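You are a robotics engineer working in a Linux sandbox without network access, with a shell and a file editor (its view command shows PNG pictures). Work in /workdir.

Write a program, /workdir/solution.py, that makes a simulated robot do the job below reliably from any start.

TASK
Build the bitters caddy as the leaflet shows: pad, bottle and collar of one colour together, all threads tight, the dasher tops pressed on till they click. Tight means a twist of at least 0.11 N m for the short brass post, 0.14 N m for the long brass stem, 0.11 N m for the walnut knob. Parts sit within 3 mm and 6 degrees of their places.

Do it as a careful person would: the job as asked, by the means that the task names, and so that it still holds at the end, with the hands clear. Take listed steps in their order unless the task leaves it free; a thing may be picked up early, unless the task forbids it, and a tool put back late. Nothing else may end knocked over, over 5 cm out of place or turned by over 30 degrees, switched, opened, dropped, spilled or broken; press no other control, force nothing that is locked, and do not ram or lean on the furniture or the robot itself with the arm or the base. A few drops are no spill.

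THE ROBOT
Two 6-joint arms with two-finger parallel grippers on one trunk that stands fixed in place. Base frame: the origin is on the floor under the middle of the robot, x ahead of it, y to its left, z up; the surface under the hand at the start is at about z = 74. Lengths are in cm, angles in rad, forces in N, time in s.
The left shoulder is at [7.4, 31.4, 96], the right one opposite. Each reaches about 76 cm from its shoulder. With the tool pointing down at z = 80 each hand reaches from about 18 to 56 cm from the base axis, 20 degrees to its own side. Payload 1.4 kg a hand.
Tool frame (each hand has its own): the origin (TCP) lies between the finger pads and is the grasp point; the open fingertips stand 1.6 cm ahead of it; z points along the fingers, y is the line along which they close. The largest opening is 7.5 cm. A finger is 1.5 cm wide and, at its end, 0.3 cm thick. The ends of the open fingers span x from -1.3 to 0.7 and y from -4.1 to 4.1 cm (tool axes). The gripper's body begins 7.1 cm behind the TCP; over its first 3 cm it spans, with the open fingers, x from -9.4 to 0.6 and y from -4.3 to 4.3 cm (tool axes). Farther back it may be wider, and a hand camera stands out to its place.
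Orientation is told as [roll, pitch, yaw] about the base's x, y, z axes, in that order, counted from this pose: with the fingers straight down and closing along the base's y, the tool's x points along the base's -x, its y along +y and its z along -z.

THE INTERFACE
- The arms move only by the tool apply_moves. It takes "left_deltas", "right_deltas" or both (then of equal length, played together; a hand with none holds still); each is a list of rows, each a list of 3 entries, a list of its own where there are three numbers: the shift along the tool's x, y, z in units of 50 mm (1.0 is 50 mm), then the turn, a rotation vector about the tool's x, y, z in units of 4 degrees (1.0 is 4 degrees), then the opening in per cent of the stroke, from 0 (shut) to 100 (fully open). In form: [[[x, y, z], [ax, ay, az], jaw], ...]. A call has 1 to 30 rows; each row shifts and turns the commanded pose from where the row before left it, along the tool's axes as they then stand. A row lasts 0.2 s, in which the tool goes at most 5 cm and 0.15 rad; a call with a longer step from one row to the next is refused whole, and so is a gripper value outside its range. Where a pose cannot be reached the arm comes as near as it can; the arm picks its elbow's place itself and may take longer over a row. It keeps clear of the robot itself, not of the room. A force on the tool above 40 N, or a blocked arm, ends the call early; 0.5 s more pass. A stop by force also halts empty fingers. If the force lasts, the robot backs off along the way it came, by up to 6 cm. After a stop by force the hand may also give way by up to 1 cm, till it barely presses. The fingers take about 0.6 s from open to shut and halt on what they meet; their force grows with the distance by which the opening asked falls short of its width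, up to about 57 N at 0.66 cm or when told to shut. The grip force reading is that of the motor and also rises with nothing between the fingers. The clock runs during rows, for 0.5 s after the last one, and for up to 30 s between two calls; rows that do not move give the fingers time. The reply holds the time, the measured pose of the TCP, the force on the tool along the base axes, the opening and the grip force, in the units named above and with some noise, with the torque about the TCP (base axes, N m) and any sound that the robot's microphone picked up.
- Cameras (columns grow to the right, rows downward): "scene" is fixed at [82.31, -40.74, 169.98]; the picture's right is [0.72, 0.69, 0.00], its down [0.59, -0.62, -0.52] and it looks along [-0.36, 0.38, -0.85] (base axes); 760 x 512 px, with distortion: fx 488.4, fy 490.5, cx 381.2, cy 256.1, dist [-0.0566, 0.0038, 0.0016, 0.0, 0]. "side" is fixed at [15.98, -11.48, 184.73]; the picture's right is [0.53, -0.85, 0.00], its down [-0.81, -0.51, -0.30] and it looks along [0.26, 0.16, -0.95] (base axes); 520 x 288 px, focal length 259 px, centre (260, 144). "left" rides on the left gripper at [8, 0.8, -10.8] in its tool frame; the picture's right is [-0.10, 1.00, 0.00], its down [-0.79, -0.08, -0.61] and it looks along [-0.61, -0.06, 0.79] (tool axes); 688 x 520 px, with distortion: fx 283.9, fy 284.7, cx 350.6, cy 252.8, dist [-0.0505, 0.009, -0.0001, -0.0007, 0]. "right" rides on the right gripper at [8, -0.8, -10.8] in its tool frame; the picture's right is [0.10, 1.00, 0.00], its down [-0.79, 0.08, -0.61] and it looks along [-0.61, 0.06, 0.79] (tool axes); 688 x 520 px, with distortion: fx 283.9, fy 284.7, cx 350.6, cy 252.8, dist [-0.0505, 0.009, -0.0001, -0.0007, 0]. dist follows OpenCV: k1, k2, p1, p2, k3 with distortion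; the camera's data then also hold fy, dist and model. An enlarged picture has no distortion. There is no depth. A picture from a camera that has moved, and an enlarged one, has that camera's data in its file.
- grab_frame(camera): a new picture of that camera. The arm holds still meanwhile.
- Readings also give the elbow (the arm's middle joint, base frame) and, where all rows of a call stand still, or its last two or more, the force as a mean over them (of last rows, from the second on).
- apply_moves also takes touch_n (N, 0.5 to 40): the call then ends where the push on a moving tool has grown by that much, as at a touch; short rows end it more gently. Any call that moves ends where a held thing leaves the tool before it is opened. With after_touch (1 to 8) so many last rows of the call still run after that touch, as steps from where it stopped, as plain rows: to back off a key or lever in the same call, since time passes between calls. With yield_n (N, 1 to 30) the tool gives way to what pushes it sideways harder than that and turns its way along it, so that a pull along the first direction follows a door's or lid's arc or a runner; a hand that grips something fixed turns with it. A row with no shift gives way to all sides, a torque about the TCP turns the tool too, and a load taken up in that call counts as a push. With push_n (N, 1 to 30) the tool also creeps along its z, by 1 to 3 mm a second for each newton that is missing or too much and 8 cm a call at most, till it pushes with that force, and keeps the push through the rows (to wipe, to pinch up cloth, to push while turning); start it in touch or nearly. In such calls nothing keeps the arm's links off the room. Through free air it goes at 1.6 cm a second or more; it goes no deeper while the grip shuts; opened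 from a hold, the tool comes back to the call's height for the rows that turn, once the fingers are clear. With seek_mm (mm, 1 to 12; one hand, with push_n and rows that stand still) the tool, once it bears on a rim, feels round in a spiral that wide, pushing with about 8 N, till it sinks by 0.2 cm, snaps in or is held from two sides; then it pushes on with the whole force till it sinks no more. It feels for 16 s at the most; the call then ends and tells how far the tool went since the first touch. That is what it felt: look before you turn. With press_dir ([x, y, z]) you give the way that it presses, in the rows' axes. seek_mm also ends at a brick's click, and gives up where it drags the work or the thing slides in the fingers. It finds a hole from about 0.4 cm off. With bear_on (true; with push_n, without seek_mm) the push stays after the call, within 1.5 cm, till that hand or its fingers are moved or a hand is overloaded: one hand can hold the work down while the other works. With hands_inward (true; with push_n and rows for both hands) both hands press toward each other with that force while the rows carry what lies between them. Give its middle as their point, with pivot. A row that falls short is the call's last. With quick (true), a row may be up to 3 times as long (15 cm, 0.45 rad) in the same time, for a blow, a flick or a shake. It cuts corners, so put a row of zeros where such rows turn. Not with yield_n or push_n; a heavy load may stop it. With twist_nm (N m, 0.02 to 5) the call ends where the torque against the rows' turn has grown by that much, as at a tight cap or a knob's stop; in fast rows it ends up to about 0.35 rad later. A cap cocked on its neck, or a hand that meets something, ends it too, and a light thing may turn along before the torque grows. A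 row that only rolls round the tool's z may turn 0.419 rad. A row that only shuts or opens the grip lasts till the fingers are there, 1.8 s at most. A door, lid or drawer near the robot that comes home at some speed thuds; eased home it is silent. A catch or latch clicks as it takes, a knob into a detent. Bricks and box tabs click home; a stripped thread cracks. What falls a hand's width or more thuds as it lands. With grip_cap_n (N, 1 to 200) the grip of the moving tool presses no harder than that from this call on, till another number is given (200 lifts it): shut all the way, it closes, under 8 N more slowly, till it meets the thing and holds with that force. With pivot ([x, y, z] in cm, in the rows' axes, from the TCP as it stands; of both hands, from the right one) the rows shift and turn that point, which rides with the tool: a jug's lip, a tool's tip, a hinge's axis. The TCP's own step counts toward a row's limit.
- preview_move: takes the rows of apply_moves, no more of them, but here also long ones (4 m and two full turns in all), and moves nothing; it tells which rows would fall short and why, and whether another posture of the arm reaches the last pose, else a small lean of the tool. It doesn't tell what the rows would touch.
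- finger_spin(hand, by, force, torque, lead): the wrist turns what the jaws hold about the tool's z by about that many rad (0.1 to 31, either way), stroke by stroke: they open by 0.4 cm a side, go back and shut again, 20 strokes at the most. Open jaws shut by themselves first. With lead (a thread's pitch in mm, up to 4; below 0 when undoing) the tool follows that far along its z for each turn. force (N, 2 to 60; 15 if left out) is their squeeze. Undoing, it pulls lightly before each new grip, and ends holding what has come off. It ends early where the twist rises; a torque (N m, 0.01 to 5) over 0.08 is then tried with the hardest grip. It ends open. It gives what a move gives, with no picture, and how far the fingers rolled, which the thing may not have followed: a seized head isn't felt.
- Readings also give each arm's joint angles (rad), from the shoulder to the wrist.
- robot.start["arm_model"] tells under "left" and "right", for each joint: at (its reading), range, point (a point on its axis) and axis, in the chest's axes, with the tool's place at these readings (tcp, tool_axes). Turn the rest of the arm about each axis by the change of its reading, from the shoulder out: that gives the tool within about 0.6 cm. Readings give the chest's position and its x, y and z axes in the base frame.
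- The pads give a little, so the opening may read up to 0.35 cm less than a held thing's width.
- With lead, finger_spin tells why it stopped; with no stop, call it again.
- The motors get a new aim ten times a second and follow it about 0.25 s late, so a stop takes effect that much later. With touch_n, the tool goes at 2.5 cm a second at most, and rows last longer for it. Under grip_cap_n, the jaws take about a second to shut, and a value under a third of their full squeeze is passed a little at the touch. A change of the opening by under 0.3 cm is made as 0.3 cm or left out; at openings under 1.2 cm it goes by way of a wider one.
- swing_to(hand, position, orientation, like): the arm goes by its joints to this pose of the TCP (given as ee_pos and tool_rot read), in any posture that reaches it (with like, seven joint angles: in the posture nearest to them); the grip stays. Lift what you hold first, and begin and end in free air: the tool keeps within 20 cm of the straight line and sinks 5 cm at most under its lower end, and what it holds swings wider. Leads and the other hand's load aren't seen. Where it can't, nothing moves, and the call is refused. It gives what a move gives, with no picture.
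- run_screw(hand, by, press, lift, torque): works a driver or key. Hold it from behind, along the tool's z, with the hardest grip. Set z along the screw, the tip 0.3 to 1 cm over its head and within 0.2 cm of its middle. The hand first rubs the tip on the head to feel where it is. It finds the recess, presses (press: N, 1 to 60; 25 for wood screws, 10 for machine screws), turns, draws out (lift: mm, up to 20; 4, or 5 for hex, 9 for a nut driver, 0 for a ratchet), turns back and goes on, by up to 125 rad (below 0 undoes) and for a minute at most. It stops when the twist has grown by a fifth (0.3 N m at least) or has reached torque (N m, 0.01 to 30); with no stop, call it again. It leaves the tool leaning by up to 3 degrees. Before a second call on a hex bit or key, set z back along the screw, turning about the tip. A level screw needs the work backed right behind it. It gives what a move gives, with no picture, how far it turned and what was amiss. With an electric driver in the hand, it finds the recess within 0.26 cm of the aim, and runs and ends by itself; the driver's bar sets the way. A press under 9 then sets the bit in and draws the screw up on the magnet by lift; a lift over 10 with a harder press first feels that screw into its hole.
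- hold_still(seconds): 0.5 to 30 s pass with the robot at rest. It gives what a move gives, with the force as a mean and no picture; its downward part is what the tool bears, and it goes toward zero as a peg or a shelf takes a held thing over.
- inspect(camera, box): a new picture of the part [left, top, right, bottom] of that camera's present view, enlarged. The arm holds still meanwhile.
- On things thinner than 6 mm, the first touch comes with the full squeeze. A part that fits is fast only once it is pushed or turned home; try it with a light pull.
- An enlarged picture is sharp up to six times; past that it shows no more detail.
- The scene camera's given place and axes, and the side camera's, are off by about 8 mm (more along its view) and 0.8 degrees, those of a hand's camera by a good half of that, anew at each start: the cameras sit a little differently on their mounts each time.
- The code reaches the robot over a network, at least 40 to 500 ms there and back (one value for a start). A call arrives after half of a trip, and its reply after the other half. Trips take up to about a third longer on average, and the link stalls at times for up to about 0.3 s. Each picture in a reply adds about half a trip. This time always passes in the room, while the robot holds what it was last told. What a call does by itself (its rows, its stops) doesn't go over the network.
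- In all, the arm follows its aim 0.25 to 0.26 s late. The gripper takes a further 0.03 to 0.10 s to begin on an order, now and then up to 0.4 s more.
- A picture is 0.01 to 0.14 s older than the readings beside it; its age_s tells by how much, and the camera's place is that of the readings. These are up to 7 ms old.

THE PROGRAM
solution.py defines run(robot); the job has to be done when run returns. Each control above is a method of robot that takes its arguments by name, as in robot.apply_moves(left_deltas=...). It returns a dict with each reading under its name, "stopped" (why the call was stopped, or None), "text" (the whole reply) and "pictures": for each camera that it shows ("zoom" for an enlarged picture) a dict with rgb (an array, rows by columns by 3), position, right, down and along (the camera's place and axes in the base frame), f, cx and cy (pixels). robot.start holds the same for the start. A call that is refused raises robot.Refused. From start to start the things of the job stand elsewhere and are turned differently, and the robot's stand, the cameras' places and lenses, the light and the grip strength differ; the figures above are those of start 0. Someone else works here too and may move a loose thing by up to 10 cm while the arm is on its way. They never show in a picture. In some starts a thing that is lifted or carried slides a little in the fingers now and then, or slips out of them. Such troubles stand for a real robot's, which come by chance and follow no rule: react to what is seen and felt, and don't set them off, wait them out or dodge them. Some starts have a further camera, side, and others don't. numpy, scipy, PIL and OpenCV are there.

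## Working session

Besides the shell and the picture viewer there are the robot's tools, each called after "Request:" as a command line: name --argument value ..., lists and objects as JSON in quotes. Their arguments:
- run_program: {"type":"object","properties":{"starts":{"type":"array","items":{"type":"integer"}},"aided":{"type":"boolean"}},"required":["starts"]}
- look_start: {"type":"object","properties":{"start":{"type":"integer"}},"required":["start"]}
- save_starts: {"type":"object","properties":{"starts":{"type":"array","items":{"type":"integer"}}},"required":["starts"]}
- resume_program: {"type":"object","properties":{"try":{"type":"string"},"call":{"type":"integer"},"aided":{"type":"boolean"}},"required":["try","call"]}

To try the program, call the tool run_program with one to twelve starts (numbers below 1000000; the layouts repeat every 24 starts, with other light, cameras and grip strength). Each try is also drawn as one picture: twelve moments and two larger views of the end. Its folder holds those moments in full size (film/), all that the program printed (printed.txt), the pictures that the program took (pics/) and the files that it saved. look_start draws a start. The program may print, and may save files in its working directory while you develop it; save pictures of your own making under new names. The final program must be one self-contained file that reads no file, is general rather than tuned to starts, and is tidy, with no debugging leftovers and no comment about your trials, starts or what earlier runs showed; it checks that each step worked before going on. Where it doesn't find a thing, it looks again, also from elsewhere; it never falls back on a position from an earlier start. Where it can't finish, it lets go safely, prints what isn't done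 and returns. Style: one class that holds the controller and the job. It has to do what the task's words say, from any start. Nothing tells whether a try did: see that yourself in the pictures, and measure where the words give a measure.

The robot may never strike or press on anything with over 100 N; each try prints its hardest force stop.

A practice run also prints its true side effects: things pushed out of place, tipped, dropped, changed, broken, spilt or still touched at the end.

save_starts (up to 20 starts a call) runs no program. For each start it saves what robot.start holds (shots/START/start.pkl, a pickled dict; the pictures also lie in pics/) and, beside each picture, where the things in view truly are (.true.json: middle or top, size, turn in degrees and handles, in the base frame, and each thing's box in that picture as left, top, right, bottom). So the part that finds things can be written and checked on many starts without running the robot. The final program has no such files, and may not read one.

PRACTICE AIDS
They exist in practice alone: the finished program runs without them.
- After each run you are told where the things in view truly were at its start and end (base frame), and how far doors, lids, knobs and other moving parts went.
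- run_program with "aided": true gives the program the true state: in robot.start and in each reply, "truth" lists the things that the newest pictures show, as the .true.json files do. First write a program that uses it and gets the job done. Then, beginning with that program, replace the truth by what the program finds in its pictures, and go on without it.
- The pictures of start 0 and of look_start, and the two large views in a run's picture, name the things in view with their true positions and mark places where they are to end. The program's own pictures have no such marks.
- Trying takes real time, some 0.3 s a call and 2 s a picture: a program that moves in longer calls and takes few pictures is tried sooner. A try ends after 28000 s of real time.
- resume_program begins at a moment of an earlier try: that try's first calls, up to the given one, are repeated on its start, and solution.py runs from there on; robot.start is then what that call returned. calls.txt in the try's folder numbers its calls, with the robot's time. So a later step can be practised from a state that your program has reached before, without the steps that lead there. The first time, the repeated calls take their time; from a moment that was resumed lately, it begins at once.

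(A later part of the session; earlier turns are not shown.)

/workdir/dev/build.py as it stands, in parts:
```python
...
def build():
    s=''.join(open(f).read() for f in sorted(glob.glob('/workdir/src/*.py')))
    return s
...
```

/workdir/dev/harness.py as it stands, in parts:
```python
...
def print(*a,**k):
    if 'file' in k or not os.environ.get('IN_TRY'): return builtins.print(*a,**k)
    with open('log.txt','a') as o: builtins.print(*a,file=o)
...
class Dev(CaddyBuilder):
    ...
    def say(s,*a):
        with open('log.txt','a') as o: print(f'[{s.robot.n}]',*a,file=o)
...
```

```bash
cd /workdir && cat src/30_arm.py src/40_sight.py
```

```text
class CaddyBuilder:
    """The arms' controller, their sight, and the job."""

    def __init__(self, robot):
        self.robot = robot
        self.reply, self.heard = robot.start, ""
        self.left, self.right = self.arms = self.new_arm("left", 1), self.new_arm("right", -1)
        self.parts = []
        self.stands = 0  # how often the base has been moved
        self.base = self.new_part("base", None, None, (0, 0, 0))
        self.base.on = self.base.done = True
        self.chance, self.whim = np.random.default_rng(0), 0  # after a setback, other ways get their chance
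        self.new_part("post", "brass", self.base, (0, 0, 2))
        bottles = [self.new_part("bottle", colour, self.base, (*at, 1.22)) for colour, at in POCKETS.items()]
        plate = self.new_part("plate", None, self.base, (0, 0, 5.6))
        stem = self.new_part("stem", "brass", plate, (0, 0, 1.8))
        for bottle in bottles:
            self.new_part("collar", bottle.colour, bottle, (0, 0, 8.2))
        for bottle in bottles:
            self.new_part("dasher", None, bottle, (0, 0, 9.6))
        self.new_part("knob", None, stem, (0, 0, 7))

    def new_part(self, kind, colour, host, seat):
        """Adds a part, in the leaflet's order. Its pose is None while it isn't known where it is."""
        place = (host.place if host else np.eye(4)) @ pose(seat)
        self.parts.append(Record(kind=kind, colour=colour, name=f"{colour or ''} {kind}".strip(), shape=SHAPES[kind],
                                 host=host, seat=pose(seat), place=place, pose=None, last_seen=WORK, on=False, done=False))
        return self.parts[-1]

    # ---- Arms ----

    def new_arm(self, name, side):
        start = self.robot.start
        model = {key: np.array(value, float) for key, value in start["arm_model"][name].items()}
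        axes = model["axis"][JOINTS] / norm(model["axis"][JOINTS], axis=1, keepdims=True)
        points = model["point"][JOINTS]
        twists = np.zeros((6, 4, 4))
        twists[:, :3, :3] = np.cross(np.eye(3), axes[:, None])
        twists[:, :3, 3] = np.cross(points, axes)
        read = Record(rest=model["at"][JOINTS], twists=twists, foot=pose(start["chest position"]),
                      lines=np.stack([np.c_[axes, np.zeros(6)], np.c_[points, np.ones(6)]], -1),
                      tool=pose(model["tcp"], Rotation.from_matrix(model["tool_axes"].T).as_rotvec()))
        limits = model["range"][JOINTS].T + [[0.08], [-0.08]]
        limits[0, 2] = 0.6  # the elbow stays bent
        picture = start["pictures"][name]
        arm = Record(name=name, side=side, read=read, true=read, limits=limits, lens=dict(picture, rgb=None),
                     size=picture["rgb"].shape[1::-1], shoulder=points[0] + start["chest position"],
                     command=self.read_pose(name), joints=read.rest, goal=read.rest, play=np.zeros(6),
                     bias=np.zeros(6), opening=STROKE, width=STROKE, held=None, adrift=False, views=[])
        arm.mount = arm.read_mount = arm.finger_mount = inv(arm.command) @ self.camera_pose(picture)
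        return arm

    def read_pose(self, name):
        turn = Rotation.from_euler("xyz", self.reply[name + "_tool_rot"]).as_rotvec()
        return pose(self.reply[name + "_ee_pos"], turn) @ FINGERS_DOWN

    def note(self, reply):
        self.reply = reply
        for arm in self.arms:
            guess = np.array(reply[arm.name + "_joint angles"])[JOINTS]
            arm.joints = joints_for(arm.read, self.read_pose(arm.name), guess)[0]
            arm.width = reply[arm.name + "_grip_width"]

    @staticmethod
    def tool(arm):
        """Where the tool truly is, as far as the calibration tells."""
        return kinematics(arm.true, arm.joints)[0]

    def reach(self, arm, tools, guess=None):
        if guess is None:
            way = tools[..., :2, 3] - arm.shoulder[:2]
            guess = np.tile([0, 0.5, 1.5, 0.9, np.pi / 2, 0], way.shape[:-1] + (1,))
            guess[..., 0] = np.arctan2(way[..., 1], way[..., 0]) * arm.read.lines[0, 2, 0]
        return joints_for(arm.true, tools, guess, arm.limits)

    def send(self, arm, aims):
        """Leads the commanded pose through these joint angles, one row each."""
        tools = [arm.command]
        for tool in kinematics(arm.read, np.array(aims))[0]:
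            step = difference(tools[-1], tool)
            steps = np.linspace(0, step, 2 + int(max(norm(step[:3]) / 4.9, norm(step[3:]) / 0.145)))[1:]
            tools.extend(stepped(tools[-1], steps))
        del tools[0]
        for first in range(0, len(tools), 30):
            ends = tools[first:first + 30]
            steps = difference(np.eye(4), inv([arm.command, *ends[:-1]]) @ np.array(ends))
            rows = [[list(step[:3] / 5), list(step[3:] / np.radians(4)), 100 * arm.opening / STROKE]
                    for step in steps.round(7)]
            arm.command = ends[-1]
            self.play(arm, rows)

    def play(self, arm, rows, **options):
        self.note(self.robot.apply_moves(**{arm.name + "_deltas": rows}, **options))
        self.heard += self.reply["text"].partition("heard:")[2].partition("\n")[0]
        if self.reply["stopped"]:
            arm.command, arm.goal, arm.adrift = self.read_pose(arm.name), arm.joints, True
            raise RuntimeError(self.reply["stopped"])

    def follow(self, arm, path, force=(0, 0, 0), shake=None):
        """Moves along joint angles, aiming ahead by the friction's lag and by the force wanted (one, or one a row).

        With a shake, given for the first and last row, the aims go to and fro so that no joint sticks.
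        """
        pushes = np.broadcast_to(force, (len(path), 3))[:, None] @ kinematics(arm.true, np.array(path))[1][:, :3]
        aims = []
        for number, (goal, push) in enumerate(zip(path, pushes[:, 0] / STIFFNESS)):
            arm.play = np.clip(arm.play + 6 * (goal - arm.goal), -PLAY, PLAY) * (shake is None)
            ahead = arm.play if shake is None else SHAKE * np.interp(number + 1, [0, len(path)], shake) * (-1) ** number
            arm.goal = goal
            aims.append(goal + ahead + arm.bias + push)
        self.send(arm, aims)

    @staticmethod
    def eased(arm, corners, speed):
        """Rows of joint angles through the corners, with a soft start and end."""
        dense = np.vstack([np.linspace(a, b, 9)[:-1] for a, b in zip(corners, corners[1:])] + [corners[-1]])
        tools = kinematics(arm.read, dense)[0]
        steps = difference(tools[:-1], tools[1:])
        efforts = np.max([norm(steps[:, :3], axis=1) / 4.2, norm(steps[:, 3:], axis=1) / 0.125,
                          abs(np.diff(dense, axis=0)).max(1) / 0.16], 0)
        marks = np.r_[0, np.cumsum(efforts + 1e-9)]
        count = int(1.5 * marks[-1] / speed) + 2
        times = np.arange(1, count + 1) / count
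        return np.array([np.interp((3 - 2 * times) * times ** 2 * marks[-1], marks, joint) for joint in dense.T]).T

    def line(self, arm, tool, speed=0.4, **options):
        """Moves the tool straight to a pose."""
        start = kinematics(arm.true, arm.goal)[0]
        tools = stepped(start, np.linspace(0, difference(start, tool), 7))
        corners = self.reach(arm, tools, np.tile(arm.goal, (7, 1)))[0]
        self.follow(arm, self.eased(arm, corners, speed), **options)

    def settle(self, arm, tolerance=0.25):
        """Lets the arm come to rest on its goal in free air, and learns how far it sags there."""
        for number in range(4):
            self.follow(arm, [arm.goal] * 14, shake=(3.2, 0))
            arm.bias = arm.bias + (arm.goal - arm.joints) / (1 + 0.6 * number)
            miss = norm(difference(self.tool(arm), kinematics(arm.true, arm.goal)[0])[:3])
            if miss < tolerance:
                return
            if number and miss > 0.7:
                arm.goal, arm.bias, arm.adrift = arm.joints, np.zeros(6), True
                raise RuntimeError("something is in the hand's way")

    def anchor(self, arm):
        """Sets the commanded pose anew, in free air, since grips and stops shift it by an unknown amount."""
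        arm.command, arm.goal, arm.bias, arm.adrift = self.read_pose(arm.name), arm.joints, np.zeros(6), False
        at, turn, joints = (self.reply[arm.name + key] for key in ("_ee_pos", "_tool_rot", "_joint angles"))
        self.note(self.robot.swing_to(hand=arm.name, position=at, orientation=turn, like=joints))

    def grip(self, arm, opening, force=200):
        arm.adrift |= arm.opening == 0
        arm.opening = min(opening, STROKE)
        self.play(arm, [[[0, 0, 0], [0, 0, 0], 100 * arm.opening / STROKE]] * 2, grip_cap_n=force)

    def clearance(self, shape, frames, things, floor=TRAY):
        """For each of the shape's poses, about its distance from the things and the floor."""
        clouds = moved(frames, shape.cloud)
        least = np.minimum(clouds[..., 2].min(1) - floor, 3)
        for thing in things:
            near = norm(clouds - moved(thing.pose, [thing.shape.middle]), axis=2).min(1) < thing.shape.radius + 6
            if near.any():
                least[near] = np.min([least[near], outside(thing.shape, moved(inv(thing.pose), clouds[near])).min(1),
                                      outside(shape, moved(inv(frames[near]) @ thing.pose, thing.shape.cloud)).min(1)], 0)
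        return least

    def other(self, arm):
        return self.right if arm is self.left else self.left

    def obstacles(self, arm, *ignored):
        """All that stands about, with the other hand and its load."""
        other = self.other(arm)
        if other.held:
            other.held.pose = self.tool(other) @ other.grasp
        hand = Record(shape=hand_shape(round(other.width * 2) / 2), pose=self.tool(other))
        return [hand, SHELF, *self.known(arm.held, *ignored)]

    def rate(self, arm, tools, opening, things, floor=TRAY):
        """Joint angles for each tool pose, and a cost: high for strain or little room, infinite where it can't be."""
        joints, reached = self.reach(arm, tools)
        costs = np.full(len(tools), np.inf)
        if reached.any():
            room = self.clearance(hand_shape(opening), tools[reached], things, floor)
            strain = (8 * (1.05 - joints[:, 2]).clip(0) ** 2 + 0.1 * joints[:, 5] ** 2
                      + 0.5 * (joints[:, 4] - np.pi / 2) ** 2 + 3 * (abs(joints[:, 3]) - 1.2).clip(0) ** 2)
            costs[reached] = strain[reached] + 4 * (0.7 - room).clip(0) ** 2 + np.where(room < 0, np.inf, 0)
        return joints, costs + self.whim * self.chance.random(len(tools))

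    def travel(self, arm, goal):
        """Goes to these joint angles by the lowest arch that keeps hand and load clear."""
        if arm.adrift:
            self.anchor(arm)
        things = self.obstacles(arm)
        ways = []
        for rise, fall in sorted(grid(*[[0, 0.1, 0.22, 0.4]] * 2).tolist(), key=sum):
            raised = np.clip([arm.goal, goal] + np.outer([rise, fall], [0, -1, 0, 1, 0, 0]), *arm.limits)
            path = self.eased(arm, [arm.goal, *raised, goal], 1)
            tools = kinematics(arm.true, np.vstack([arm.goal, self.eased(arm, [arm.goal, *raised, goal], 0.6)]))[0]
            room = self.clearance(hand_shape(round(arm.width * 2) / 2), tools, things)
            if arm.held:
                room = np.minimum(room, self.clearance(arm.held.shape, tools @ arm.grasp, things))
            wanted = np.minimum(2, np.min([room[end] + 0.3 * norm(tools[:, :3, 3] - tools[end, :3, 3], axis=1)
                                           for end in (0, -1)], 0) - 0.1)
            ways.append(((room - wanted).min(), path))
            if ways[-1][0] >= 0:
                break
        self.follow(arm, max(ways, key=lambda way: way[0])[1])

    def park(self, arm):
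        joints = self.reach(arm, aimed([24, 42 * arm.side, 99], 0.6 * arm.side, 0, Z))[0]
        if abs(joints - arm.goal).max() > 0.15:
            self.travel(arm, joints)

    # ---- Sight ----

    @staticmethod
    def camera_pose(picture):
        axes = np.column_stack([picture["right"], picture["down"], picture["along"]])
        return pose(picture["position"], Rotation.from_matrix(axes).as_rotvec())

    def look(self, arm, points, margin):
        """An enlarged picture of these points, with a margin in cm, from the hand's camera."""
        lens = Record(pose=self.tool(arm) @ arm.mount, focus=arm.lens["f"], centre=[arm.lens["cx"], arm.lens["cy"]])
        pixels = project(lens, points)
        border = margin * lens.focus / norm(points.mean(0) - lens.pose[:3, 3])
        half = np.array(arm.size) * np.clip(((np.ptp(pixels, axis=0) / 2 + border) / arm.size).max(), 1 / 12, 0.5)
        middle = np.clip((pixels.min(0) + pixels.max(0)) / 2, half, arm.size - half)
        box = np.r_[middle - half, middle + half].round().astype(int).tolist()
        picture = self.robot.inspect(camera=arm.name, box=box)["pictures"]["zoom"]
        arm.joints = joints_for(arm.read, self.camera_pose(picture) @ inv(arm.read_mount), arm.joints)[0]
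        return Record(pose=self.tool(arm) @ arm.mount, focus=picture["f"], rgb=picture["rgb"], arm=arm,
                      centre=np.array([picture["cx"], picture["cy"]]) - 0.5, fields={},
                      image=cv2.GaussianBlur(picture["rgb"].astype(np.float32), (0, 0), 0.8),
                      hand=Record(shape=hand_shape(round(arm.width, 1)).without_camera, pose=self.tool(arm)))

    @staticmethod
    def tinted(shot, colour):
        """One where the picture has this colour (or everywhere, for no colour), and zero elsewhere."""
        if colour is None:
            return np.ones(shot.image.shape[:2], np.float32)
        hue, spread, saturation = HUES[colour]
        hsv = cv2.cvtColor(shot.image / 255, cv2.COLOR_RGB2HSV)
        return np.float32((abs((hsv[..., 0] - hue + 180) % 360 - 180) < spread) & (hsv[..., 1] > saturation)
                          & (hsv[..., 2] > 0.1))

    def outline(self, shot, shape, frame, count, covers=()):
        """Points on the edges of a shape, or a group, that the picture should show, their pixels and normals."""
        if hasattr(shape, "members"):
            group = [Record(shape=part.shape, pose=frame @ part.place) for part in shape.members]
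            return [np.vstack(column) for column in zip(*(
                self.outline(shot, one.shape, one.pose, int(count * min(one.shape.radius / 8, 1)),
                             [other for other in [*covers, *group] if other is not one]) for one in group))]
        eye = moved(inv(frame), [shot.pose[:3, 3]])[0]
        starts, ends, one, other = shape.edges.transpose(1, 0, 2)
        facing = ((eye - starts) * one).sum(1) > 0, ((eye - starts) * other).sum(1) > 0
        shown = (facing[0] != facing[1]) | ((one * other).sum(1) < 0.93) & (facing[0] | (len(shape.holes) > 0))
        points, ways = along_edges(starts[shown], ends[shown], count)
        seen = ~hidden(shape, points, eye)
        points, ways = moved(frame, points[seen]), ways[seen] @ frame[:3, :3].T
        pixels, seen = project(shot, points), in_view(shot, points, covers)
        normals = (project(shot, points + 0.01 * ways) - pixels)[:, ::-1] * [1, -1]
        return points[seen], pixels[seen], normals[seen] / norm(normals[seen], axis=1, keepdims=True)

    def scan(self, shot, shape, frame, shifts, step, covers=()):
        """How well the shape's outline matches the picture's edges at each of these shifts."""
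        points, _, normals = self.outline(shot, shape, frame, 200, covers)
        if len(points) < 20:
            return np.zeros(len(shifts))
        blur = max(1, round(0.6 * step * shot.focus / norm(frame[:3, 3] - shot.pose[:3, 3])))
        if blur not in shot.fields:
            smooth = cv2.GaussianBlur(shot.image, (0, 0), blur)
            slopes = (cv2.Scharr(smooth, -1, 1, 0) + 1j * cv2.Scharr(smooth, -1, 0, 1)) * blur / 32
            field = (slopes ** 2).sum(2) / ((abs(slopes) ** 2).sum(2) + 30)
            shot.fields[blur] = np.dstack([field.real, field.imag]).astype(np.float32)
        doubled = (normals @ [1, 1j]) ** 2
        found = sample(shot.fields[blur], project(shot, points + shifts[:, None]))
        return (found[..., 0] @ doubled.real + found[..., 1] @ doubled.imag) / len(points)

    @staticmethod
    def edge_offsets(shot, pixels, normals, reach):
        """How far along each normal the likeliest edge lies, and how clear it is."""
        steps = np.arange(-reach - 1, reach + 1.01, 0.5)
        lines, sideways = pixels[:, None] + steps[:, None] * normals[:, None], (normals[:, ::-1] * [1, -1])[:, None]
        levels = np.mean([sample(shot.image, lines + side * sideways) for side in (-3, -1.5, 0, 1.5, 3)], 0)
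        slopes = norm(levels[:, 2:] - levels[:, :-2], axis=2)
        before, here, after, steps = slopes[:, :-2], slopes[:, 1:-1], slopes[:, 2:], steps[2:-2]
        clear = here ** 2 / (here ** 2 + 25) * (here >= before) * (here >= after)
        best = np.arange(len(pixels)), (clear * here ** 0.3 * np.exp(-0.8 * (steps / reach) ** 2)).argmax(1)
        fine = 0.25 * (before - after)[best] / np.minimum((before - 2 * here + after)[best], -1e-6)
        return steps[best[1]] + fine.clip(-0.25, 0.25), clear[best]

    def fit(self, shot, shape, frame, doubt, covers=(), about=None, start=None, reaches=(6, 4, 2.5, 1.5)):
        """The pose at which the shape's edges lie on the picture's, and the share of them that do.

        The frame is the pose expected, and doubt its six spreads, along the axes of the frame "about".
        """
        about = pose(frame[:3, 3]) if about is None else about
        change = np.zeros(6) if start is None else difference(np.eye(4), inv(about) @ start @ inv(frame) @ about)
        firmness = np.diag(np.array(doubt, float) ** -2)
        for reach in reaches:
            now = about @ pose(change[:3], change[3:]) @ inv(about) @ frame
            points, pixels, normals = self.outline(shot, shape, now, 500, covers)
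            if len(points) < 25:
                return frame, 0
            offsets, clear = self.edge_offsets(shot, pixels, normals, reach)
            nudged = change + 1e-4 * np.eye(6)
            nudged = moved(about @ pose(nudged[:, :3], nudged[:, 3:]) @ inv(about) @ frame @ inv(now), points)
            slopes = ((project(shot, nudged) - pixels) * normals).sum(2) / 1e-4
            step = np.zeros(6)
            for softness in np.geomspace(reach, max(0.4, reach / 5), 6):
                weighted = slopes * 0.5 * clear / (1 + ((offsets - step @ slopes) / softness) ** 2)
                step = np.linalg.solve(weighted @ slopes.T + firmness, weighted @ offsets - firmness @ change)
            change += step
        share = np.mean((abs(offsets - step @ slopes) < 0.9) * clear)
        return about @ pose(change[:3], change[3:]) @ inv(about) @ frame, share

    def locate(self, shot, shape, frame, span, doubt, covers=(), about=None, plane=None):
        """Like fit, after a search up to span away: across the view, or along the two axes of a plane."""
        step = max(span / 25, 2.5 * norm(frame[:3, 3] - shot.pose[:3, 3]) / shot.focus)
        shifts = grid(*[np.arange(-span, span + step / 2, step)] * 2) @ (shot.pose[:3, :2].T if plane is None else plane)
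        scores = self.scan(shot, shape, frame, shifts, step, covers) * (1 - 0.1 * (norm(shifts, axis=1) / span) ** 2)
        return max((self.fit(shot, shape, frame, doubt, covers, about, pose(shifts[best]) @ frame)
                    for best in itertools.islice(peaks(scores, shifts, 2.5 * step), 3)), key=lambda found: found[1])

    def known(self, *ignored):
        return [part for part in self.parts if part.pose is not None and all(part is not one for one in ignored)]

    def compare(self, shot, part, frame, span, doubt):
        """How surely the picture shows the part near a pose (about 1 if plainly), and the pose that it shows."""
        covers = [shot.hand, *self.known(part)]
        frame, share = self.locate(shot, part.shape, frame, span, doubt, covers,
                                   pose(moved(frame, [part.shape.middle])[0]), np.eye(3)[:2])
        core = moved(frame, part.shape.cloud * [0.8, 0.8, 1])
        core = np.vstack([core[:1], core[in_view(shot, core, covers)]])
        filled = sample(cv2.dilate(self.tinted(shot, part.colour), np.ones((7, 7))), project(shot, core)).mean()
        needed = 0.3 if part.colour != "brass" else 0.9 if lies(frame) else 0.01 if part.on else 0.5
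        return share / KINDS[part.kind].clear * min(1, (filled + 0.01) / needed), frame

    def sight_caddy(self, shot, span=0.7, turns=(0,)):
        """Corrects the pose of all that is built so far, as one thing, and tells whether the picture shows it."""
        caddy = Record(members=[part for part in self.parts if part.done])
        covers, plane = [shot.hand, *self.known(*caddy.members)], np.eye(3)[:2]
        doubt, about = [span, span, 0.25, 0.01, 0.01, 0.05], pose(self.base.pose[:3, 3] + 5 * Z)
        seen, share = self.fit(shot, caddy, self.base.pose, doubt, covers, about, reaches=(9, 6, 4, 2.5, 1.5))
        for turn in turns:
            if share < 0.55:
                found = self.locate(shot, caddy, self.base.pose @ spin(Z, turn), span, doubt, covers, about, plane)
                seen, share = max((seen, share), found, key=lambda one: one[1])
        self._sure = share
        if share > 0.35:
            shift = seen @ inv(self.base.pose)
            for part in self.known():
                part.pose = seen @ part.place if part.done else shift @ part.pose if part.on else part.pose
        return share > 0.35

    def view(self, arm, point, distance, turn=0.0, lean=0.0, lowest=TRAY + 4):
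        """Takes the camera to see a point clear of the fingers, as near to this turn and lean as can be."""
        extras = grid(np.arange(8) * 0.12, [0, 0.3, 0.6], [0, 0.12, 0.24])
        spots = arm.mount[:3, 3] + np.outer(distance * (1 - extras[:, 2]), [-0.27, 0, 0.963])
        tools = aimed(point, self.bearing(arm, point) + turn * (1 - extras[:, 1]), lean + extras[:, 0], spots)
        joints, costs = self.rate(arm, tools, STROKE, self.obstacles(arm), lowest)
        costs += extras @ [3, 3, 6]
        if np.isfinite(costs.min()):
            self.travel(arm, joints[costs.argmin()])
        return np.isfinite(costs.min())

    @staticmethod
    def bearing(arm, point):
        return np.arctan2(point[1] - arm.shoulder[1], point[0] - arm.shoulder[0])

    # ---- Calibration ----

    def sight_fingers(self, arm):
        """Finds where the camera sits on the hand from the fingertips in its picture."""
        tips = hand_shape(round(arm.width, 2), True)
        shot = self.look(arm, moved(self.tool(arm), tips.cloud), 1.3)
        seen, share = max((self.locate(shot, tips, pose(shot.pose[:3, 2] * depth) @ shot.hand.pose, 1.3,
                                       [0.5] * 3 + [0.004] * 3) for depth in np.arange(-1, 1.1, 0.4)),
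                          key=lambda found: found[1])
        if share > 0.3:
            arm.mount = arm.finger_mount = inv(seen) @ shot.pose
        return share > 0.3

    def pads_in(self, shot):
        """The base's rough pose from its blue, green and red pads, or None."""
        colours = list(POCKETS)[:3]
        pads = np.array([(*POCKETS[colour], 1.4) for colour in colours])
        corners = (pads - pads.mean(0)) @ [1, 1j, 0]
        spots = []
        for colour in colours:
            _, _, stats, middles = cv2.connectedComponentsWithStats(self.tinted(shot, colour).astype(np.uint8))
            spots.append([middles[n] for n in np.argsort(-stats[:, 4])[:7] if n and stats[n, 4] > 60])
        least, rough, chosen = 1, None, None
        for pixels in itertools.product(*spots):
            rays = np.c_[(pixels - shot.centre) / shot.focus, np.ones(3)] @ shot.pose[:3, :3].T
            flat = (shot.pose[:3, 3] + rays * (TABLE + 1.4 - shot.pose[2, 3]) / rays[:, 2:]) @ [1, 1j, 0]
            ratios = (flat - flat.mean()) / corners
            misfit = ratios.std() / 0.25 + abs(abs(ratios.mean()) - 1) / 0.6
            if misfit < least:
                middle = flat.mean() - ratios.mean() * (pads.mean(0) @ [1, 1j, 0])
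                least, chosen = misfit, pixels
                rough = pose([middle.real, middle.imag, TABLE], Z * np.angle(ratios.mean()))
        if rough is None:
            return None
        change = least_squares(lambda x: np.append(project(shot, moved(rough @ pose(x[:3], x[3:]), pads)) - chosen,
                                                   x[3:5] * 40), np.zeros(6)).x
        return rough @ pose(change[:3], change[3:])

    def sight_base(self, arm, point, distance, turn, lean, margin, lowest=TRAY + 6):
        """Looks for the empty base near a point, and keeps the view for the calibration."""
        if not self.view(arm, point, distance, turn, lean, lowest):
            return False
        shot = self.look(arm, point + grid([-7, 7], [-7, 7], [0]), margin)
        rough = self.pads_in(shot)
        if rough is None:
            return False
        seen, share = self.fit(shot, SHAPES["base"], rough, [2] * 3 + [0.1] * 3, [shot.hand],
                               reaches=(14, 9, 6, 4, 2.5, 1.5))
        if share < 0.5:
            return False
        if self.base.pose is None:
            self.base.pose = seen
        elif len(arm.views) > 2 and arm.views[-1][2] == self.stands and norm(difference(seen, self.base.pose) * [1, 1, 0, 0, 0, 15]) > 2:
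            self.stands += 1
        arm.views.append((arm.joints, inv(shot.pose) @ seen, self.stands))
        self.calibrate()
        return True

    def calibrate(self):
        """Fits joint offsets, foot and camera of both arms, and the base's stands, to all views of the base."""
        spreads = np.r_[0.02, 0.02, 0.02, 0.06, 0.06, 0.06, 1, 1, 1, 0.008, 0.008, 0.008, 0.06, 0.06, 0.06]

        def model(arm, x):
            chain = Record(**vars(arm.read))
            chain.rest, chain.foot = chain.rest - x[:6], pose(x[6:9]) @ chain.foot
            return chain, pose(x[12:], x[9:12]) @ arm.finger_mount

        def stand(x):
            flat = x[30:].reshape(-1, 3)
            return pose(flat * [1, 1, 0] + TABLE * Z, flat * Z)

        def misfits(x):
            rows = [x[:30] / np.tile(spreads, 2)]
            for arm, own in zip(self.arms, (x[:15], x[15:30])):
                chain, mount = model(arm, own)
                if arm.views:
                    joints, seen, stands = map(np.array, zip(*arm.views))
                    rows.append(difference(stand(x)[stands], kinematics(chain, joints)[0] @ mount @ seen)
                                / ([0.04] * 3 + [0.003] * 3))
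            return np.concatenate(rows, axis=None)

        guess = np.zeros(33 + 3 * self.stands)
        for arm in self.arms:
            for joints, seen, number in arm.views:
                seen = kinematics(arm.true, joints)[0] @ arm.mount @ seen
                guess[30 + 3 * number:33 + 3 * number] = *seen[:2, 3], np.arctan2(seen[1, 0], seen[0, 0])
        result = least_squares(misfits, guess, loss="soft_l1", f_scale=2, x_scale="jac", max_nfev=25)
        for arm, own in zip(self.arms, (result.x[:15], result.x[15:30])):
            arm.true, arm.mount = model(arm, own)
        self.base.pose = stand(result.x)[-1]
        return result
```

```bash
cd /workdir && cat src/50_setup.py src/55_finding.py src/60_handling.py src/70_job.py; cat dev/ed.py dev/build.py dev/show.py
```

```text
    # ---- Getting ready ----

    def find_base(self, arm):
        near = [] if self.base.pose is None else [self.base.pose[:2, 3]]
        for at in [*near, (47, 6), (36, 0), (52, 18), (52, -8), (38, 15), (38, -15), (60, 5)]:
            if any(self.sight_base(arm, np.r_[at, TABLE + 2], 36, turn, 0.15, 20, TABLE + 14) for turn in (0, 0.5)):
                return
        raise RuntimeError("the base isn't to be found")

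    def get_to_know(self, arm, views):
        """Calibrates an arm on the base from these (distance, turn, lean) views."""
        self.park(self.other(arm))
        if not arm.views:
            for at, opening in (((30, 17), 4), ((30, 17), 6), ((24, 25), 3), ((35, 8), 5)):
                self.travel(arm, self.reach(arm, aimed([at[0], at[1] * arm.side, 93], -0.5 * arm.side, 0, Z))[0])
                self.grip(arm, opening)
                if self.sight_fingers(arm):
                    break
            self.grip(arm, STROKE)
        self.find_base(arm)
        for distance, turn, lean in views:
            self.sight_base(arm, self.base.pose[:3, 3] + 2 * Z, distance, turn, lean, 3 if len(arm.views) > 1 else 6)

    def slide_base(self, arm):
        """Pinches the wall between two pockets and slides the base to where both hands can work upright."""
        yaw = np.arctan2(self.base.pose[1, 0], self.base.pose[0, 0])
        target = pose([*WORK, TABLE], Z * (yaw - yaw % (np.pi / 2) + np.pi / 4))
        walls, headings, leans = grid(np.arange(4) * np.pi / 2, [0, np.pi], np.arange(7) * 0.1).T
        holds = spin(Z, walls) @ aimed([-4.1, 0, 1.3], headings, leans, [0.35, 0, 1.6])
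        things = self.obstacles(arm, self.base)
        joints, costs = self.rate(arm, pose(3 * Z) @ self.base.pose @ holds, STROKE, things)
        best = np.argmin(costs + self.rate(arm, target @ holds, STROKE, things)[1] + leans)
        self.travel(arm, joints[best])
        self.settle(arm)
        if not self.sight_caddy(self.look(arm, moved(self.base.pose, self.base.shape.cloud), 1), 1.5):
            return
        self.line(arm, self.base.pose @ holds[best])
        self.grip(arm, 0)
        end = target @ holds[best]
        for _ in range(3):
            way = difference(self.tool(arm), end)[:3]
            if not 3.5 < arm.width < 4.8 or norm(way) < 1:
                break
            self.line(arm, end, 0.2, force=8 * way / norm(way))
            arm.goal = arm.joints
        self.follow(arm, [arm.goal] * 3)
        if arm.width > 3.5:
            self.base.pose = self.tool(arm) @ inv(holds[best])
        self.stands += 1
        self.grip(arm, STROKE)
        self.line(arm, pose(3 * Z) @ self.tool(arm))

    def prepare(self):
        self.get_to_know(self.left, [(28, 0.6, 0.3), (28, -0.6, 0.5)])
        for _ in range(4):
            if norm(self.base.pose[:2, 3] - WORK) < 2.5:
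                break
            self.slide_base(self.left)
            self.find_base(self.left)
        views = [(25, 0, 0), (27, 1.3, 0), (27, -1.3, 0), (24, 0, 0.65), (24, 0.7, 0.35), (24, -0.7, 0.35)]
        for arm in self.arms:
            self.get_to_know(arm, views)


    # ---- Finding the parts ----

    def likely_places(self, shot, part, lying):
        """The poses at which the part might rest in the picture, likeliest first."""
        shape = part.shape
        rests = spin(Z, np.arange(15 if part.kind == "plate" else 1) * np.pi / 30)
        if lying:
            rests = spin(Z, np.arange(32) * np.pi / 16) @ on_its_side(shape)
        tinted = cv2.blur(self.tinted(shot, part.colour), (41, 41))
        shifts, rows = grid(*[np.arange(-14, 14) / 4] * 2, [0]), [np.zeros((0, 5))]
        for tile in grid(np.arange(21, 70, 7), np.arange(-63, 71, 7), [TRAY - 0.25]):
            kept = shifts[sample(tinted, project(shot, tile + shifts + moved(rests[0], [shape.middle])))[:, 0] > 0.05]
            if len(kept):
                scores = np.array([self.scan(shot, shape, pose(tile) @ rest, kept, 0.25, [shot.hand]) for rest in rests])
                rows.append(np.c_[scores.max(0), scores.argmax(0), tile + kept])
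        rows = np.vstack(rows)
        for best in itertools.islice(peaks(rows[:, 0], rows[:, 2:], 1.5), 30):
            yield pose(rows[best, 2:]) @ rests[int(rows[best, 1])]

    def room_for(self, part, frame):
        return self.clearance(part.shape, frame[None], self.known(part), 0)[0] > -0.2

    def sightings(self, shot, part, lying):
        """How sure it is that the part rests at a pose, with that pose, for the likeliest that no other part takes."""
        def shown(frame):
            return self.room_for(part, frame) * in_view(shot, moved(frame, part.shape.cloud), covers).mean()

        covers = [shot.hand, *self.known(part)]
        places = (frame for frame in self.likely_places(shot, part, lying) if shown(frame) > 0.6)
        for frame in itertools.islice(places, 5):
            sure, frame = self.compare(shot, part, frame, 1.3, [1, 1, 0.3, 0.008, 0.008, 0.1])
            yield sure * min(1, shown(frame) / 0.9), frame

    def recognise(self, shots, part, least, fallen):
        """Gives a missing part the pose that the pictures show best, if they show it well enough."""
        found = [(least, None)]
        for lying, shot in itertools.product((False, True)[:1 + (fallen and part.kind not in ("plate", "collar"))], shots):
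            found += self.sightings(shot, part, lying)
            if max(sure for sure, _ in found) > 0.95:
                break
        part.pose = max(found, key=lambda one: one[0])[1]

    def overview(self, at, turn):
        """A list with a wide picture of the table round a place, or an empty one if no hand can take it."""
        arm = self.left if at[1] > WORK[1] else self.right
        self.park(self.other(arm))
        point = np.r_[at, TRAY + 1]
        if not self.view(arm, point, 36, turn, 0, TRAY + 14):
            return []
        return [self.look(arm, point + grid([-9, 9], [-9, 9], [0]), 4)]

    def survey(self):
        """Looks the table over, and knows the parts by the pictures, the most telling kinds first."""
        shots = [shot for at in LOOKOUTS for shot in self.overview(at, 0)]
        for part in sorted(self.parts[1:], key=lambda part: list(KINDS).index(part.kind)):
            if part.pose is None:
                self.recognise(shots, part, 0.7, part.colour == "brass")

    def find(self, part):
        """Looks for a part from ever more sides, beginning where it was last seen."""
        places = sorted([*LOOKOUTS, (50, 3), (28, -12), (28, 14)], key=lambda at: norm(at - part.last_seen))
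        around = part.last_seen + [(0, 0), (0, 9), (0, -9), (8, 0), (-8, 0)]
        for turn, least in ((0, 0.85), (0.7, 0.7), (-0.7, 0.6)):
            shots = []
            for at in [*around.clip([27, -55], [60, 60]), *places]:
                if part.pose is None:
                    shots += self.overview(at, turn)
                    self.recognise(shots[-1:], part, least, True)
        if part.pose is None:
            raise RuntimeError(f"the {part.name} isn't to be found")

    def find_caddy(self, arm):
        """Looks for what is built so far from further off, in case it has been pushed or turned."""
        for turn in (0, 0.8, -0.8):
            point = self.base.pose[:3, 3] + 4 * Z
            if self.view(arm, point, 38, turn, 0, TABLE + 22):
                shot = self.look(arm, point + grid([-8, 8], [-8, 8], [0]), 10)
                if self.sight_caddy(shot, 11, sorted(np.arange(-7, 8) * 0.1, key=abs)):
                    return
        raise RuntimeError("the caddy isn't to be found")

    @staticmethod
    def lose(part):
        part.last_seen, part.pose, part.on, part.done = part.pose[:2, 3], None, False, False

    # ---- Handling ----

    def sight(self, shot, part, span, doubt, least):
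        """Corrects the pose of a part that isn't held, and tells whether the picture shows it."""
        sure, seen = self.compare(shot, part, part.pose, span, doubt)
        if sure > least:
            part.pose = seen
        return sure > least

    def sight_loose(self, shot, part, span):
        if not self.sight(shot, part, span, [1, 1, 0.3, 0.01, 0.01, 0.1], 0.6):
            self.lose(part)
            raise RuntimeError(f"the {part.name} isn't where it was")

    def sight_held(self, shot):
        """Corrects how the part sits in the fingers, in which it may have slid or swung."""
        arm, part, tool = shot.arm, shot.arm.held, shot.hand.pose
        doubt = [0.3, 0.04, 0.2, 0.006, 0.06, 0.06 if part.kind == "plate" else 0.006]
        best, grasp = 0, arm.grasp
        for swing, span in [(0, 0.6)] + [(swing, 1.5) for swing in (0, 0.15, -0.15, 0.3, -0.3, 0.5, -0.5)]:
            if best < 0.85:
                seen, share = self.locate(shot, part.shape, tool @ pose(PAD, swing * Y) @ pose(-PAD) @ arm.grasp, span,
                                          doubt, [shot.hand], tool @ pose(PAD), tool[:3, [0, 2]].T)
                if share / KINDS[part.kind].clear > max(best + 0.03, 0.4):
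                    best, grasp = share / KINDS[part.kind].clear, inv(tool) @ seen
        self._s = best
        arm.grasp, part.pose = grasp, tool @ grasp

    def best_hold(self, arm, part, opening, leans):
        """The hand's best pose in the part's frame, with one of these leans against the part's axis."""
        headings = np.arange(4) * np.pi / 2 if part.kind == "plate" else np.arange(24) * np.pi / 12
        offsets = [0, -0.8, -1.6] if lies(part.pose) and part.colour == "brass" else [0]
        headings, leans, offsets = grid(headings, leans, offsets).T
        points = np.outer(KINDS[part.kind].hold + offsets, Z) + 0.15 * part.pose[2, :3] * lies(part.pose)
        tools = part.pose @ aimed(points, headings, leans, PAD)
        kept = tools[:, 2, 2] < -0.55
        tools, things = tools[kept], self.obstacles(arm, part)
        floor = moved(part.pose, part.shape.cloud)[:, 2].min() - 0.35
        costs = sum(self.rate(arm, pose(rise * Z) @ tools, opening, things, floor)[1] for rise in (0, 4))
        costs += (2 * np.arccos(-tools[:, 2, 2].clip(-1)) + 2 * abs(tools[:, 2, 1]) - 0.5 * offsets[kept]
                  + 0.2 * norm(difference(self.tool(arm), tools)[:, 3:], axis=1))
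        if not np.isfinite(costs).any():
            raise RuntimeError(f"the hand can't get at the {part.name}")
        return inv(part.pose) @ tools[costs.argmin()]

    def take_hold(self, arm, part, leans):
        """Closes the fingers on a part, after a look at it and its neighbours from just above."""
        kind = KINDS[part.kind]
        opening = round(kind.width + (1.2 if lies(part.pose) else 1.6), 1)
        self.grip(arm, opening)
        for attempt in range(5):
            hold = self.best_hold(arm, part, opening, leans)
            cloud = moved(part.pose, part.shape.cloud)
            rise = max(4, cloud[:, 2].max() + 2.5 - moved(part.pose @ hold, [PAD])[0, 2])
            hover = pose(rise * Z) @ part.pose @ hold
            way = difference(self.tool(arm), hover)
            if attempt and norm(way[:3]) < 1.5 and norm(way[3:]) < 0.2:
                break
            self.travel(arm, self.reach(arm, hover)[0])
            self.settle(arm, 0.4)
            shot = self.look(arm, cloud, 4)
            self.sight_loose(shot, part, 3)
            for other in self.known(part):
                if not other.on and in_view(shot, moved(other.pose, other.shape.cloud), [shot.hand, part]).mean() > 0.5:
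                    self.sight(shot, other, 2.5, [1, 1, 0.3, 0.01, 0.01, 0.05], 0.75)
        self.line(arm, hover)
        self.settle(arm, 0.15)
        self.sight_loose(self.look(arm, moved(part.pose, part.shape.cloud), 0.8), part, 0.7)
        self.line(arm, pose((rise - 1.5) * Z) @ part.pose @ hold)
        self.line(arm, part.pose @ hold, 0.2)
        self.settle(arm, 0.15)
        self.grip(arm, 0, kind.squeeze)
        if abs(arm.width - kind.width + 0.1) > 0.3:
            raise RuntimeError(f"the fingers missed the {part.name}")
        arm.held, arm.grasp = part, inv(self.tool(arm)) @ part.pose
        arm.grasp = pose(-Y * moved(arm.grasp, [moved(hold, [PAD])[0] * Z])[0, 1]) @ arm.grasp

    def pick(self, arm, part, leans):
        self.take_hold(arm, part, leans)
        part.on = False
        self.line(arm, pose(4.5 * Z) @ kinematics(arm.true, arm.goal)[0], 0.2)

    def let_go(self, arm):
        part = arm.held
        arm.goal = arm.joints
        self.follow(arm, [arm.goal] * 8, -Z, shake=(2, 0))
        part.pose = self.tool(arm) @ arm.grasp
        self.grip(arm, arm.width + 1.2)
        arm.held = None
        top = max(moved(one.pose, one.shape.cloud)[:, 2].max() for one in self.known() if one is part or one.on and part.on)
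        self.line(arm, pose(np.clip(top + 1.5 - self.tool(arm)[2, 3], 4, 8) * Z) @ self.tool(arm), 0.25)

    def set_down(self, arm, on_side):
        """Puts the held part on the free strip along the table's front: standing, or lying handy for standing it up."""
        part = arm.held
        self.sight_held(self.look(arm, moved(self.tool(arm) @ arm.grasp, part.shape.cloud), 1))
        closing, ahead = arm.grasp[1:3, :3]
        roll = np.arctan2(-closing[0], closing[1])
        arm.grasp = arm.grasp @ spin(Z, roll + np.pi * (ahead[:2] @ [np.cos(roll), np.sin(roll)] < 0))
        rest = on_its_side(part.shape) if on_side else np.eye(4)
        # A hand that would lean too far leaves the part slightly tipped, and it rocks upright.
        tipped = rest if on_side else spin(Y, np.clip(np.arccos(-ahead[2]) - STEEPEST, 0, 0.15))
        tipped = pose(-Z * moved(tipped, part.shape.cloud)[:, 2].min()) @ tipped
        places = grid([25, 28, 31], arm.side * np.arange(15, 34, 4.5), [TABLE], np.arange(24) * np.pi / 12)
        places = pose(places[:, :3], np.outer(places[:, 3], Z))
        things, opening = [RIMS, *self.obstacles(arm)], round(arm.width + 1.2, 1)
        holds = [tipped @ inv(arm.grasp)] + [rest @ aimed(KINDS[part.kind].hold * Z, np.pi, ASKEW, PAD)] * on_side
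        costs = sum(self.rate(arm, pose(rise * Z) @ places @ hold, opening, things, TABLE - 0.5)[1]
                    for rise in (0, 4) for hold in holds)
        costs += (3 - self.clearance(part.shape, places @ rest, things, 0)) ** 2
        if not np.isfinite(costs).any():
            raise RuntimeError(f"there is no room to put the {part.name} down")
        place = places[costs.argmin()]
        self.travel(arm, self.reach(arm, pose(3 * Z) @ place @ holds[0])[0])
        self.settle(arm)
        self.line(arm, place @ holds[0], 0.15)
        self.follow(arm, [arm.goal] * 12, -3 * Z, shake=(2, 1))
        self.tell("  set down", inv(place @ tipped) @ self.tool(arm) @ arm.grasp, self.reply[arm.name + "_moment"])
        self.let_go(arm)
        part.pose = place @ rest

    def fetch(self, part):
        """Lifts a part, standing it up first if it lies, and tells which hand has it."""
        self.find(part)
        arm = self.left if part.pose[1, 3] > WORK[1] else self.right
        self.park(self.other(arm))
        if lies(part.pose):
            self.pick(arm, part, np.outer([1, -1], np.arange(4, 9) * np.pi / 12).ravel())
            self.set_down(arm, True)
            self.pick(arm, part, [ASKEW])
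            self.set_down(arm, False)
        self.pick(arm, part, np.arange(10) * 0.09)
        return arm

    # ---- Fitting ----

    def easiest_turn(self, arm, target):
        """The turn about the target's axis at which the hand best brings its part there."""
        part = arm.held
        turns = spin(Z, np.arange(4) * np.pi / 2 if part.kind == "plate" else np.arange(24) * np.pi / 12)
        things, opening = self.obstacles(arm), round(arm.width + 1.2, 1)
        stages = [np.eye(4), pose(KINDS[part.kind].hovers * Z)] + [spin(Z, -0.9)] * (part.kind in THREADS)
        costs = sum(self.rate(arm, target @ stage @ turns @ inv(arm.grasp), opening, things, TABLE)[1] for stage in stages)
        if not np.isfinite(costs).any():
            raise RuntimeError(f"there is no room to fit the {part.name}")
        return turns[costs.argmin()]

    def line_up(self, arm):
        """Holds the part just above its seat, by pictures of both. Gives the seat, turned as suits the hand."""
        part, kind, planned = arm.held, KINDS[arm.held.kind], None
        for attempt in range(5):
            if planned is None or norm(difference(planned, arm.grasp)[3:]) > 0.1:
                seat, planned = part.seat @ self.easiest_turn(arm, part.host.pose @ part.seat), arm.grasp
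            hover = part.host.pose @ seat @ pose(kind.hovers * Z) @ inv(arm.grasp)
            way = difference(self.tool(arm), hover)
            if attempt and norm(way[:3]) < 0.8 and norm(way[3:]) < 0.06:
                return seat
            self.travel(arm, self.reach(arm, pose(1.5 * Z) @ hover)[0])
            self.line(arm, hover, 0.2)
            self.settle(arm, 0.15)
            shown = np.vstack([moved(self.tool(arm) @ arm.grasp, part.shape.cloud), moved(part.host.pose @ seat, [-2 * Z])])
            shot = self.look(arm, shown, 3)
            self.sight_held(shot)
            if not self.sight_caddy(shot):
                self.find_caddy(arm)
            elif part.host.kind == "bottle":
                self.sight(shot, part.host, 0.2, [0.08, 0.08, 0.01, 0.003, 0.003, 0.001], 0.6)
        raise RuntimeError(f"the {part.name} doesn't come to rest over its seat")

    def mate(self, arm):
        """Slips the held part onto its host, wiggling it where it bears on a rim."""
        part, kind = arm.held, KINDS[arm.held.kind]
        seat = self.line_up(arm)

        def above(height):
            return part.host.pose @ seat @ pose(height * Z) @ inv(arm.grasp)

        def height():
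            return (inv(part.host.pose @ seat) @ self.tool(arm) @ arm.grasp)[2, 3]

        if part.kind == "plate":
            self.line(arm, above(6.5), 0.1)
            self.settle(arm, 0.1)
        self.line(arm, above(kind.meets + 0.4), 0.1)
        self.settle(arm, 0.08)
        self.line(arm, above(kind.meets - 0.35), 0.05)
        angles = np.arange(14) * np.pi / 6
        for sideways in (0, 0.6, 1.1, 1.6, 2.2):
            self.follow(arm, [arm.goal] * 14, np.c_[sideways * np.cos(angles), sideways * np.sin(angles), [-2.5] * 14],
                        shake=(2, 1.5))
            self.tell("  wiggle", sideways, inv(part.host.pose @ seat) @ self.tool(arm) @ arm.grasp)
            if height() < kind.meets - 0.25:
                self.line(arm, above(kind.rests), 0.1, force=-1.5 * Z, shake=(1.5, 1.5))
                self.follow(arm, [arm.goal] * 10, -3 * Z, shake=(2, 0.5))
                break
        self.tell("  down", inv(part.host.pose @ seat) @ self.tool(arm) @ arm.grasp)
        if height() > kind.rests + 0.25:
            raise RuntimeError(f"the {part.name} doesn't go on")
        part.on = True

    def twist(self, arm, axis, angle):
        """Turns the tool clockwise about an upright axis, along the thread, and tells the torque at the end."""
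        start = kinematics(arm.true, arm.goal)[0]
        angles = np.linspace(0, -angle, 13)
        tools = pose(axis + np.outer(angles, Z) * PITCH / (2 * np.pi)) @ spin(Z, angles) @ pose(-axis) @ start
        self.follow(arm, self.eased(arm, self.reach(arm, tools)[0], 1), -1.5 * Z * (angle > 0))
        return self.reply[arm.name + "_moment"][2]

    def tighten(self, arm, part):
        """Turns a part home with an upright hand, stroke by stroke, till the fingers slip on it."""
        kind, (tight, squeeze) = KINDS[part.kind], THREADS[part.kind]

        def start(rise):
            point = moved(self.base.pose @ part.place, [(kind.hold + rise) * Z])[0]
            return point, aimed(point, self.bearing(arm, point) + 1.6, 0, PAD)

        self.grip(arm, kind.width + 1.2)
        self.travel(arm, self.reach(arm, start(5)[1])[0])
        self.settle(arm)
        if not self.sight_caddy(self.look(arm, moved(part.pose, part.shape.cloud), 3)):
            self.find_caddy(arm)
            raise RuntimeError("the caddy has moved")
        free = []
        for stroke in range(14):
            point, tool = start(max(0, kind.rests - 0.06 * stroke))
            self.line(arm, tool, 0.3)
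            self.settle(arm)
            if stroke:  # the first stroke, with open fingers, tells the wrist's own friction
                self.grip(arm, 0, squeeze)
                if abs(arm.width - kind.width + 0.1) > 0.3:
                    self.lose(part)
                    raise RuntimeError(f"the {part.name} isn't on its thread")
            twists = [self.twist(arm, point, 1.6) for _ in range(2)]
            self.tell("  stroke", stroke, twists, arm.width)
            self.follow(arm, [arm.goal] * 2)
            self.grip(arm, kind.width + 1.2)
            if stroke and min(twists) - np.median(free) > tight + 0.03:
                self.line(arm, pose(5 * Z) @ self.tool(arm), 0.3)
                return
            free += twists
            self.twist(arm, point, -3.2)
        raise RuntimeError(f"the {part.name} doesn't get tight")

    def press(self, arm):
        """Presses the held dasher top down, ever harder, till it clicks."""
        self.heard, force = "", 3
        while "snap" not in self.heard and "click" not in self.heard and force < 36:
            self.follow(arm, [arm.goal] * 8, np.outer(np.linspace(force, force + 8, 6)[[0, 1, 2, 3, 4, 5, 5, 5]], -Z))
            force += 8
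        self.tell("  press", force, self.heard, self.reply[arm.name + "_contact_force"])
        self.follow(arm, [arm.goal] * 6, np.outer(np.linspace(force, 0, 6), -Z))
        if "snap" not in self.heard and "click" not in self.heard:
            raise RuntimeError("the dasher top doesn't click")

    # ---- The job ----

    def confirm(self, arm, part):
        """Checks in a picture that a part sits in its place, looking from other sides if it doesn't seem so."""
        seen = False
        for turn in (None, 0, 0.9, -0.9):
            cloud = moved(self.base.pose @ part.place, part.shape.cloud)
            if turn is None or self.view(arm, cloud.mean(0), 24, turn, 0.3, TABLE + 20):
                shot = self.look(arm, cloud, 3)
                if self.sight_caddy(shot) and self.sight(shot, part, 0.8, [0.3, 0.3, 0.15, 0.03, 0.03, 0.03], 0.5):
                    seen, offset = True, inv(self.base.pose @ part.place) @ part.pose
                    self.tell("  confirm", offset)
                    if norm(offset[:3, 3]) < 0.3 and offset[2, 2] > np.cos(0.08):
                        return
        if not seen:
            self.lose(part)
        elif part.kind not in (*THREADS, "dasher") or norm(offset[:2, 3]) > 0.6:
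            part.on = False
        raise RuntimeError(f"the {part.name} isn't in its place")

    def install(self, part):
        """Takes one part through its step of the leaflet, from whatever state it is in."""
        arm = next((arm for arm in self.arms if arm.held is part), None)
        if not part.on:
            arm = arm or self.fetch(part)
            self.mate(arm)
            if part.kind in THREADS:
                self.twist(arm, (self.tool(arm) @ arm.grasp)[:3, 3], 0.9)
        elif arm is None:
            arm = min(self.arms, key=lambda arm: norm(self.tool(arm)[:2, 3] - WORK))
            if part.kind == "dasher":
                self.take_hold(arm, part, np.arange(10) * 0.09)
        if part.kind == "dasher":
            self.press(arm)
        if arm.held:
            self.let_go(arm)
        if part.kind in THREADS:
            self.tighten(arm, part)
        self.confirm(arm, part)
        part.done = True

    def regain(self):
        """After a setback: sees what the hands still hold, and takes them clear."""
        for arm in self.arms:
            part = arm.held
            if part and arm.width < KINDS[part.kind].width - 0.6:
                part.pose, arm.held = self.tool(arm) @ arm.grasp, None
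                self.lose(part)
            elif part and part.on:
                self.let_go(arm)
                continue
            if not arm.held and arm.opening == 0:
                self.grip(arm, arm.width + 1.2)
            if self.tool(arm)[2, 3] < TABLE + 21:
                arm.goal = arm.joints
                self.line(arm, pose(5 * Z) @ self.tool(arm), 0.2)

    def persist(self, action, *arguments):
        for attempt in range(7):
            self.whim = 0.15 * max(0, attempt - 1)
            try:
                if attempt:
                    self.regain()
                return action(*arguments)
            except (RuntimeError, self.robot.Refused) as setback:
                print("Setback:", setback)
                self.tell("SETBACK", str(setback))
        raise RuntimeError("too many setbacks")

    def build(self):
        self.persist(self.prepare)
        self.persist(self.survey)
        for part in self.parts[1:]:
            self.persist(self.install, part)
        for arm in self.arms:
            self.park(arm)
import os
def P(f): return f if f.startswith('/') else '/workdir/src/'+f
def sub(f,a,b):
    f=P(f); s=open(f).read(); assert s.count(a)>=1,(f,a); open(f,'w').write(s.replace(a,b,1))
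def between(f,a,b,new):
    f=P(f); s=open(f).read(); i=s.index(a); j=s.index(b,i+1) if b else len(s); open(f,'w').write(s[:i]+new+s[j:])
def build(): os.system('python3 /workdir/dev/build.py')
import glob
def build():
    s=''.join(open(f).read() for f in sorted(glob.glob('/workdir/src/*.py')))
    return s
if __name__=='__main__':
    open('/workdir/dev/caddy.py','w').write(build())
import sys,glob,os
from sheet import sheet
from harness import raw_file
run=sorted(glob.glob(f'/workdir/runs/{int(sys.argv[1].split(":")[0]):03d}_start'+(sys.argv[1].split(':')[1] if ':' in sys.argv[1] else '*')))[0]
fs=[]
for a in sys.argv[4:]:
    raw=a.endswith('r'); lo,_,hi=a.rstrip('r').partition('-')
    for n in range(int(lo),int(hi or lo)+1):
        f=f'{run}/fit_{n:04d}.jpg'
        fs+=[f] if os.path.exists(f) and not raw else [x for x in [raw_file(run,n)] if x]
names=[os.path.basename(f) for f in fs]; print(names)
sheet(fs,cols=int(sys.argv[2]),w=int(sys.argv[3]))
```

View /workdir/start0/pics/000_scene.png

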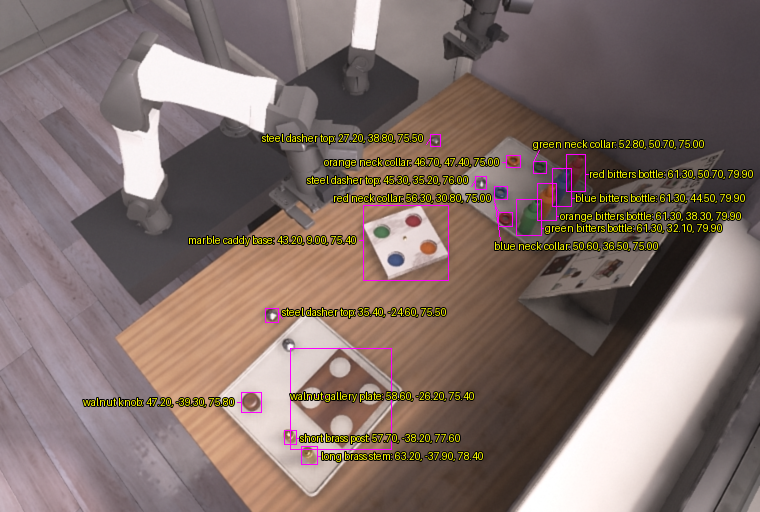

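```bash
cd /workdir && ls runs | tail -12 && ls runs/024_start58 | head -30 && cat > solution.py <<'E'
import sys; sys.path.insert(0,'/workdir/dev')
from harness import *
def run(robot):
    d=Dev(robot)
    try: d.build()
    except Exception: d.say(traceback.format_exc()); print(traceback.format_exc()[-300:])
E
python3 dev/build.py; python3 -c "import sys; sys.path.insert(0,'dev'); import harness"
```

```text
023_start33
023_start36
023_start41
023_start42
023_start44
023_start47
024_start49
024_start50
024_start58
024_start60
024_start65
024_start68
calls.txt
film
film.png
fit_0004.jpg
fit_0007.jpg
fit_0009.jpg
fit_0016.jpg
fit_0026.jpg
fit_0028.jpg
fit_0030.jpg
fit_0032.jpg
fit_0035.jpg
fit_0039.jpg
fit_0041.jpg
fit_0045.jpg
fit_0048.jpg
fit_0050.jpg
fit_0052.jpg
fit_0055.jpg
fit_0059.jpg
fit_0061.jpg
fit_0091.jpg
fit_0096.jpg
fit_0107.jpg
fit_0124.jpg
fit_0193.jpg
fit_0199.jpg
fit_0204.jpg
fit_0215.jpg
fit_0226.jpg
```

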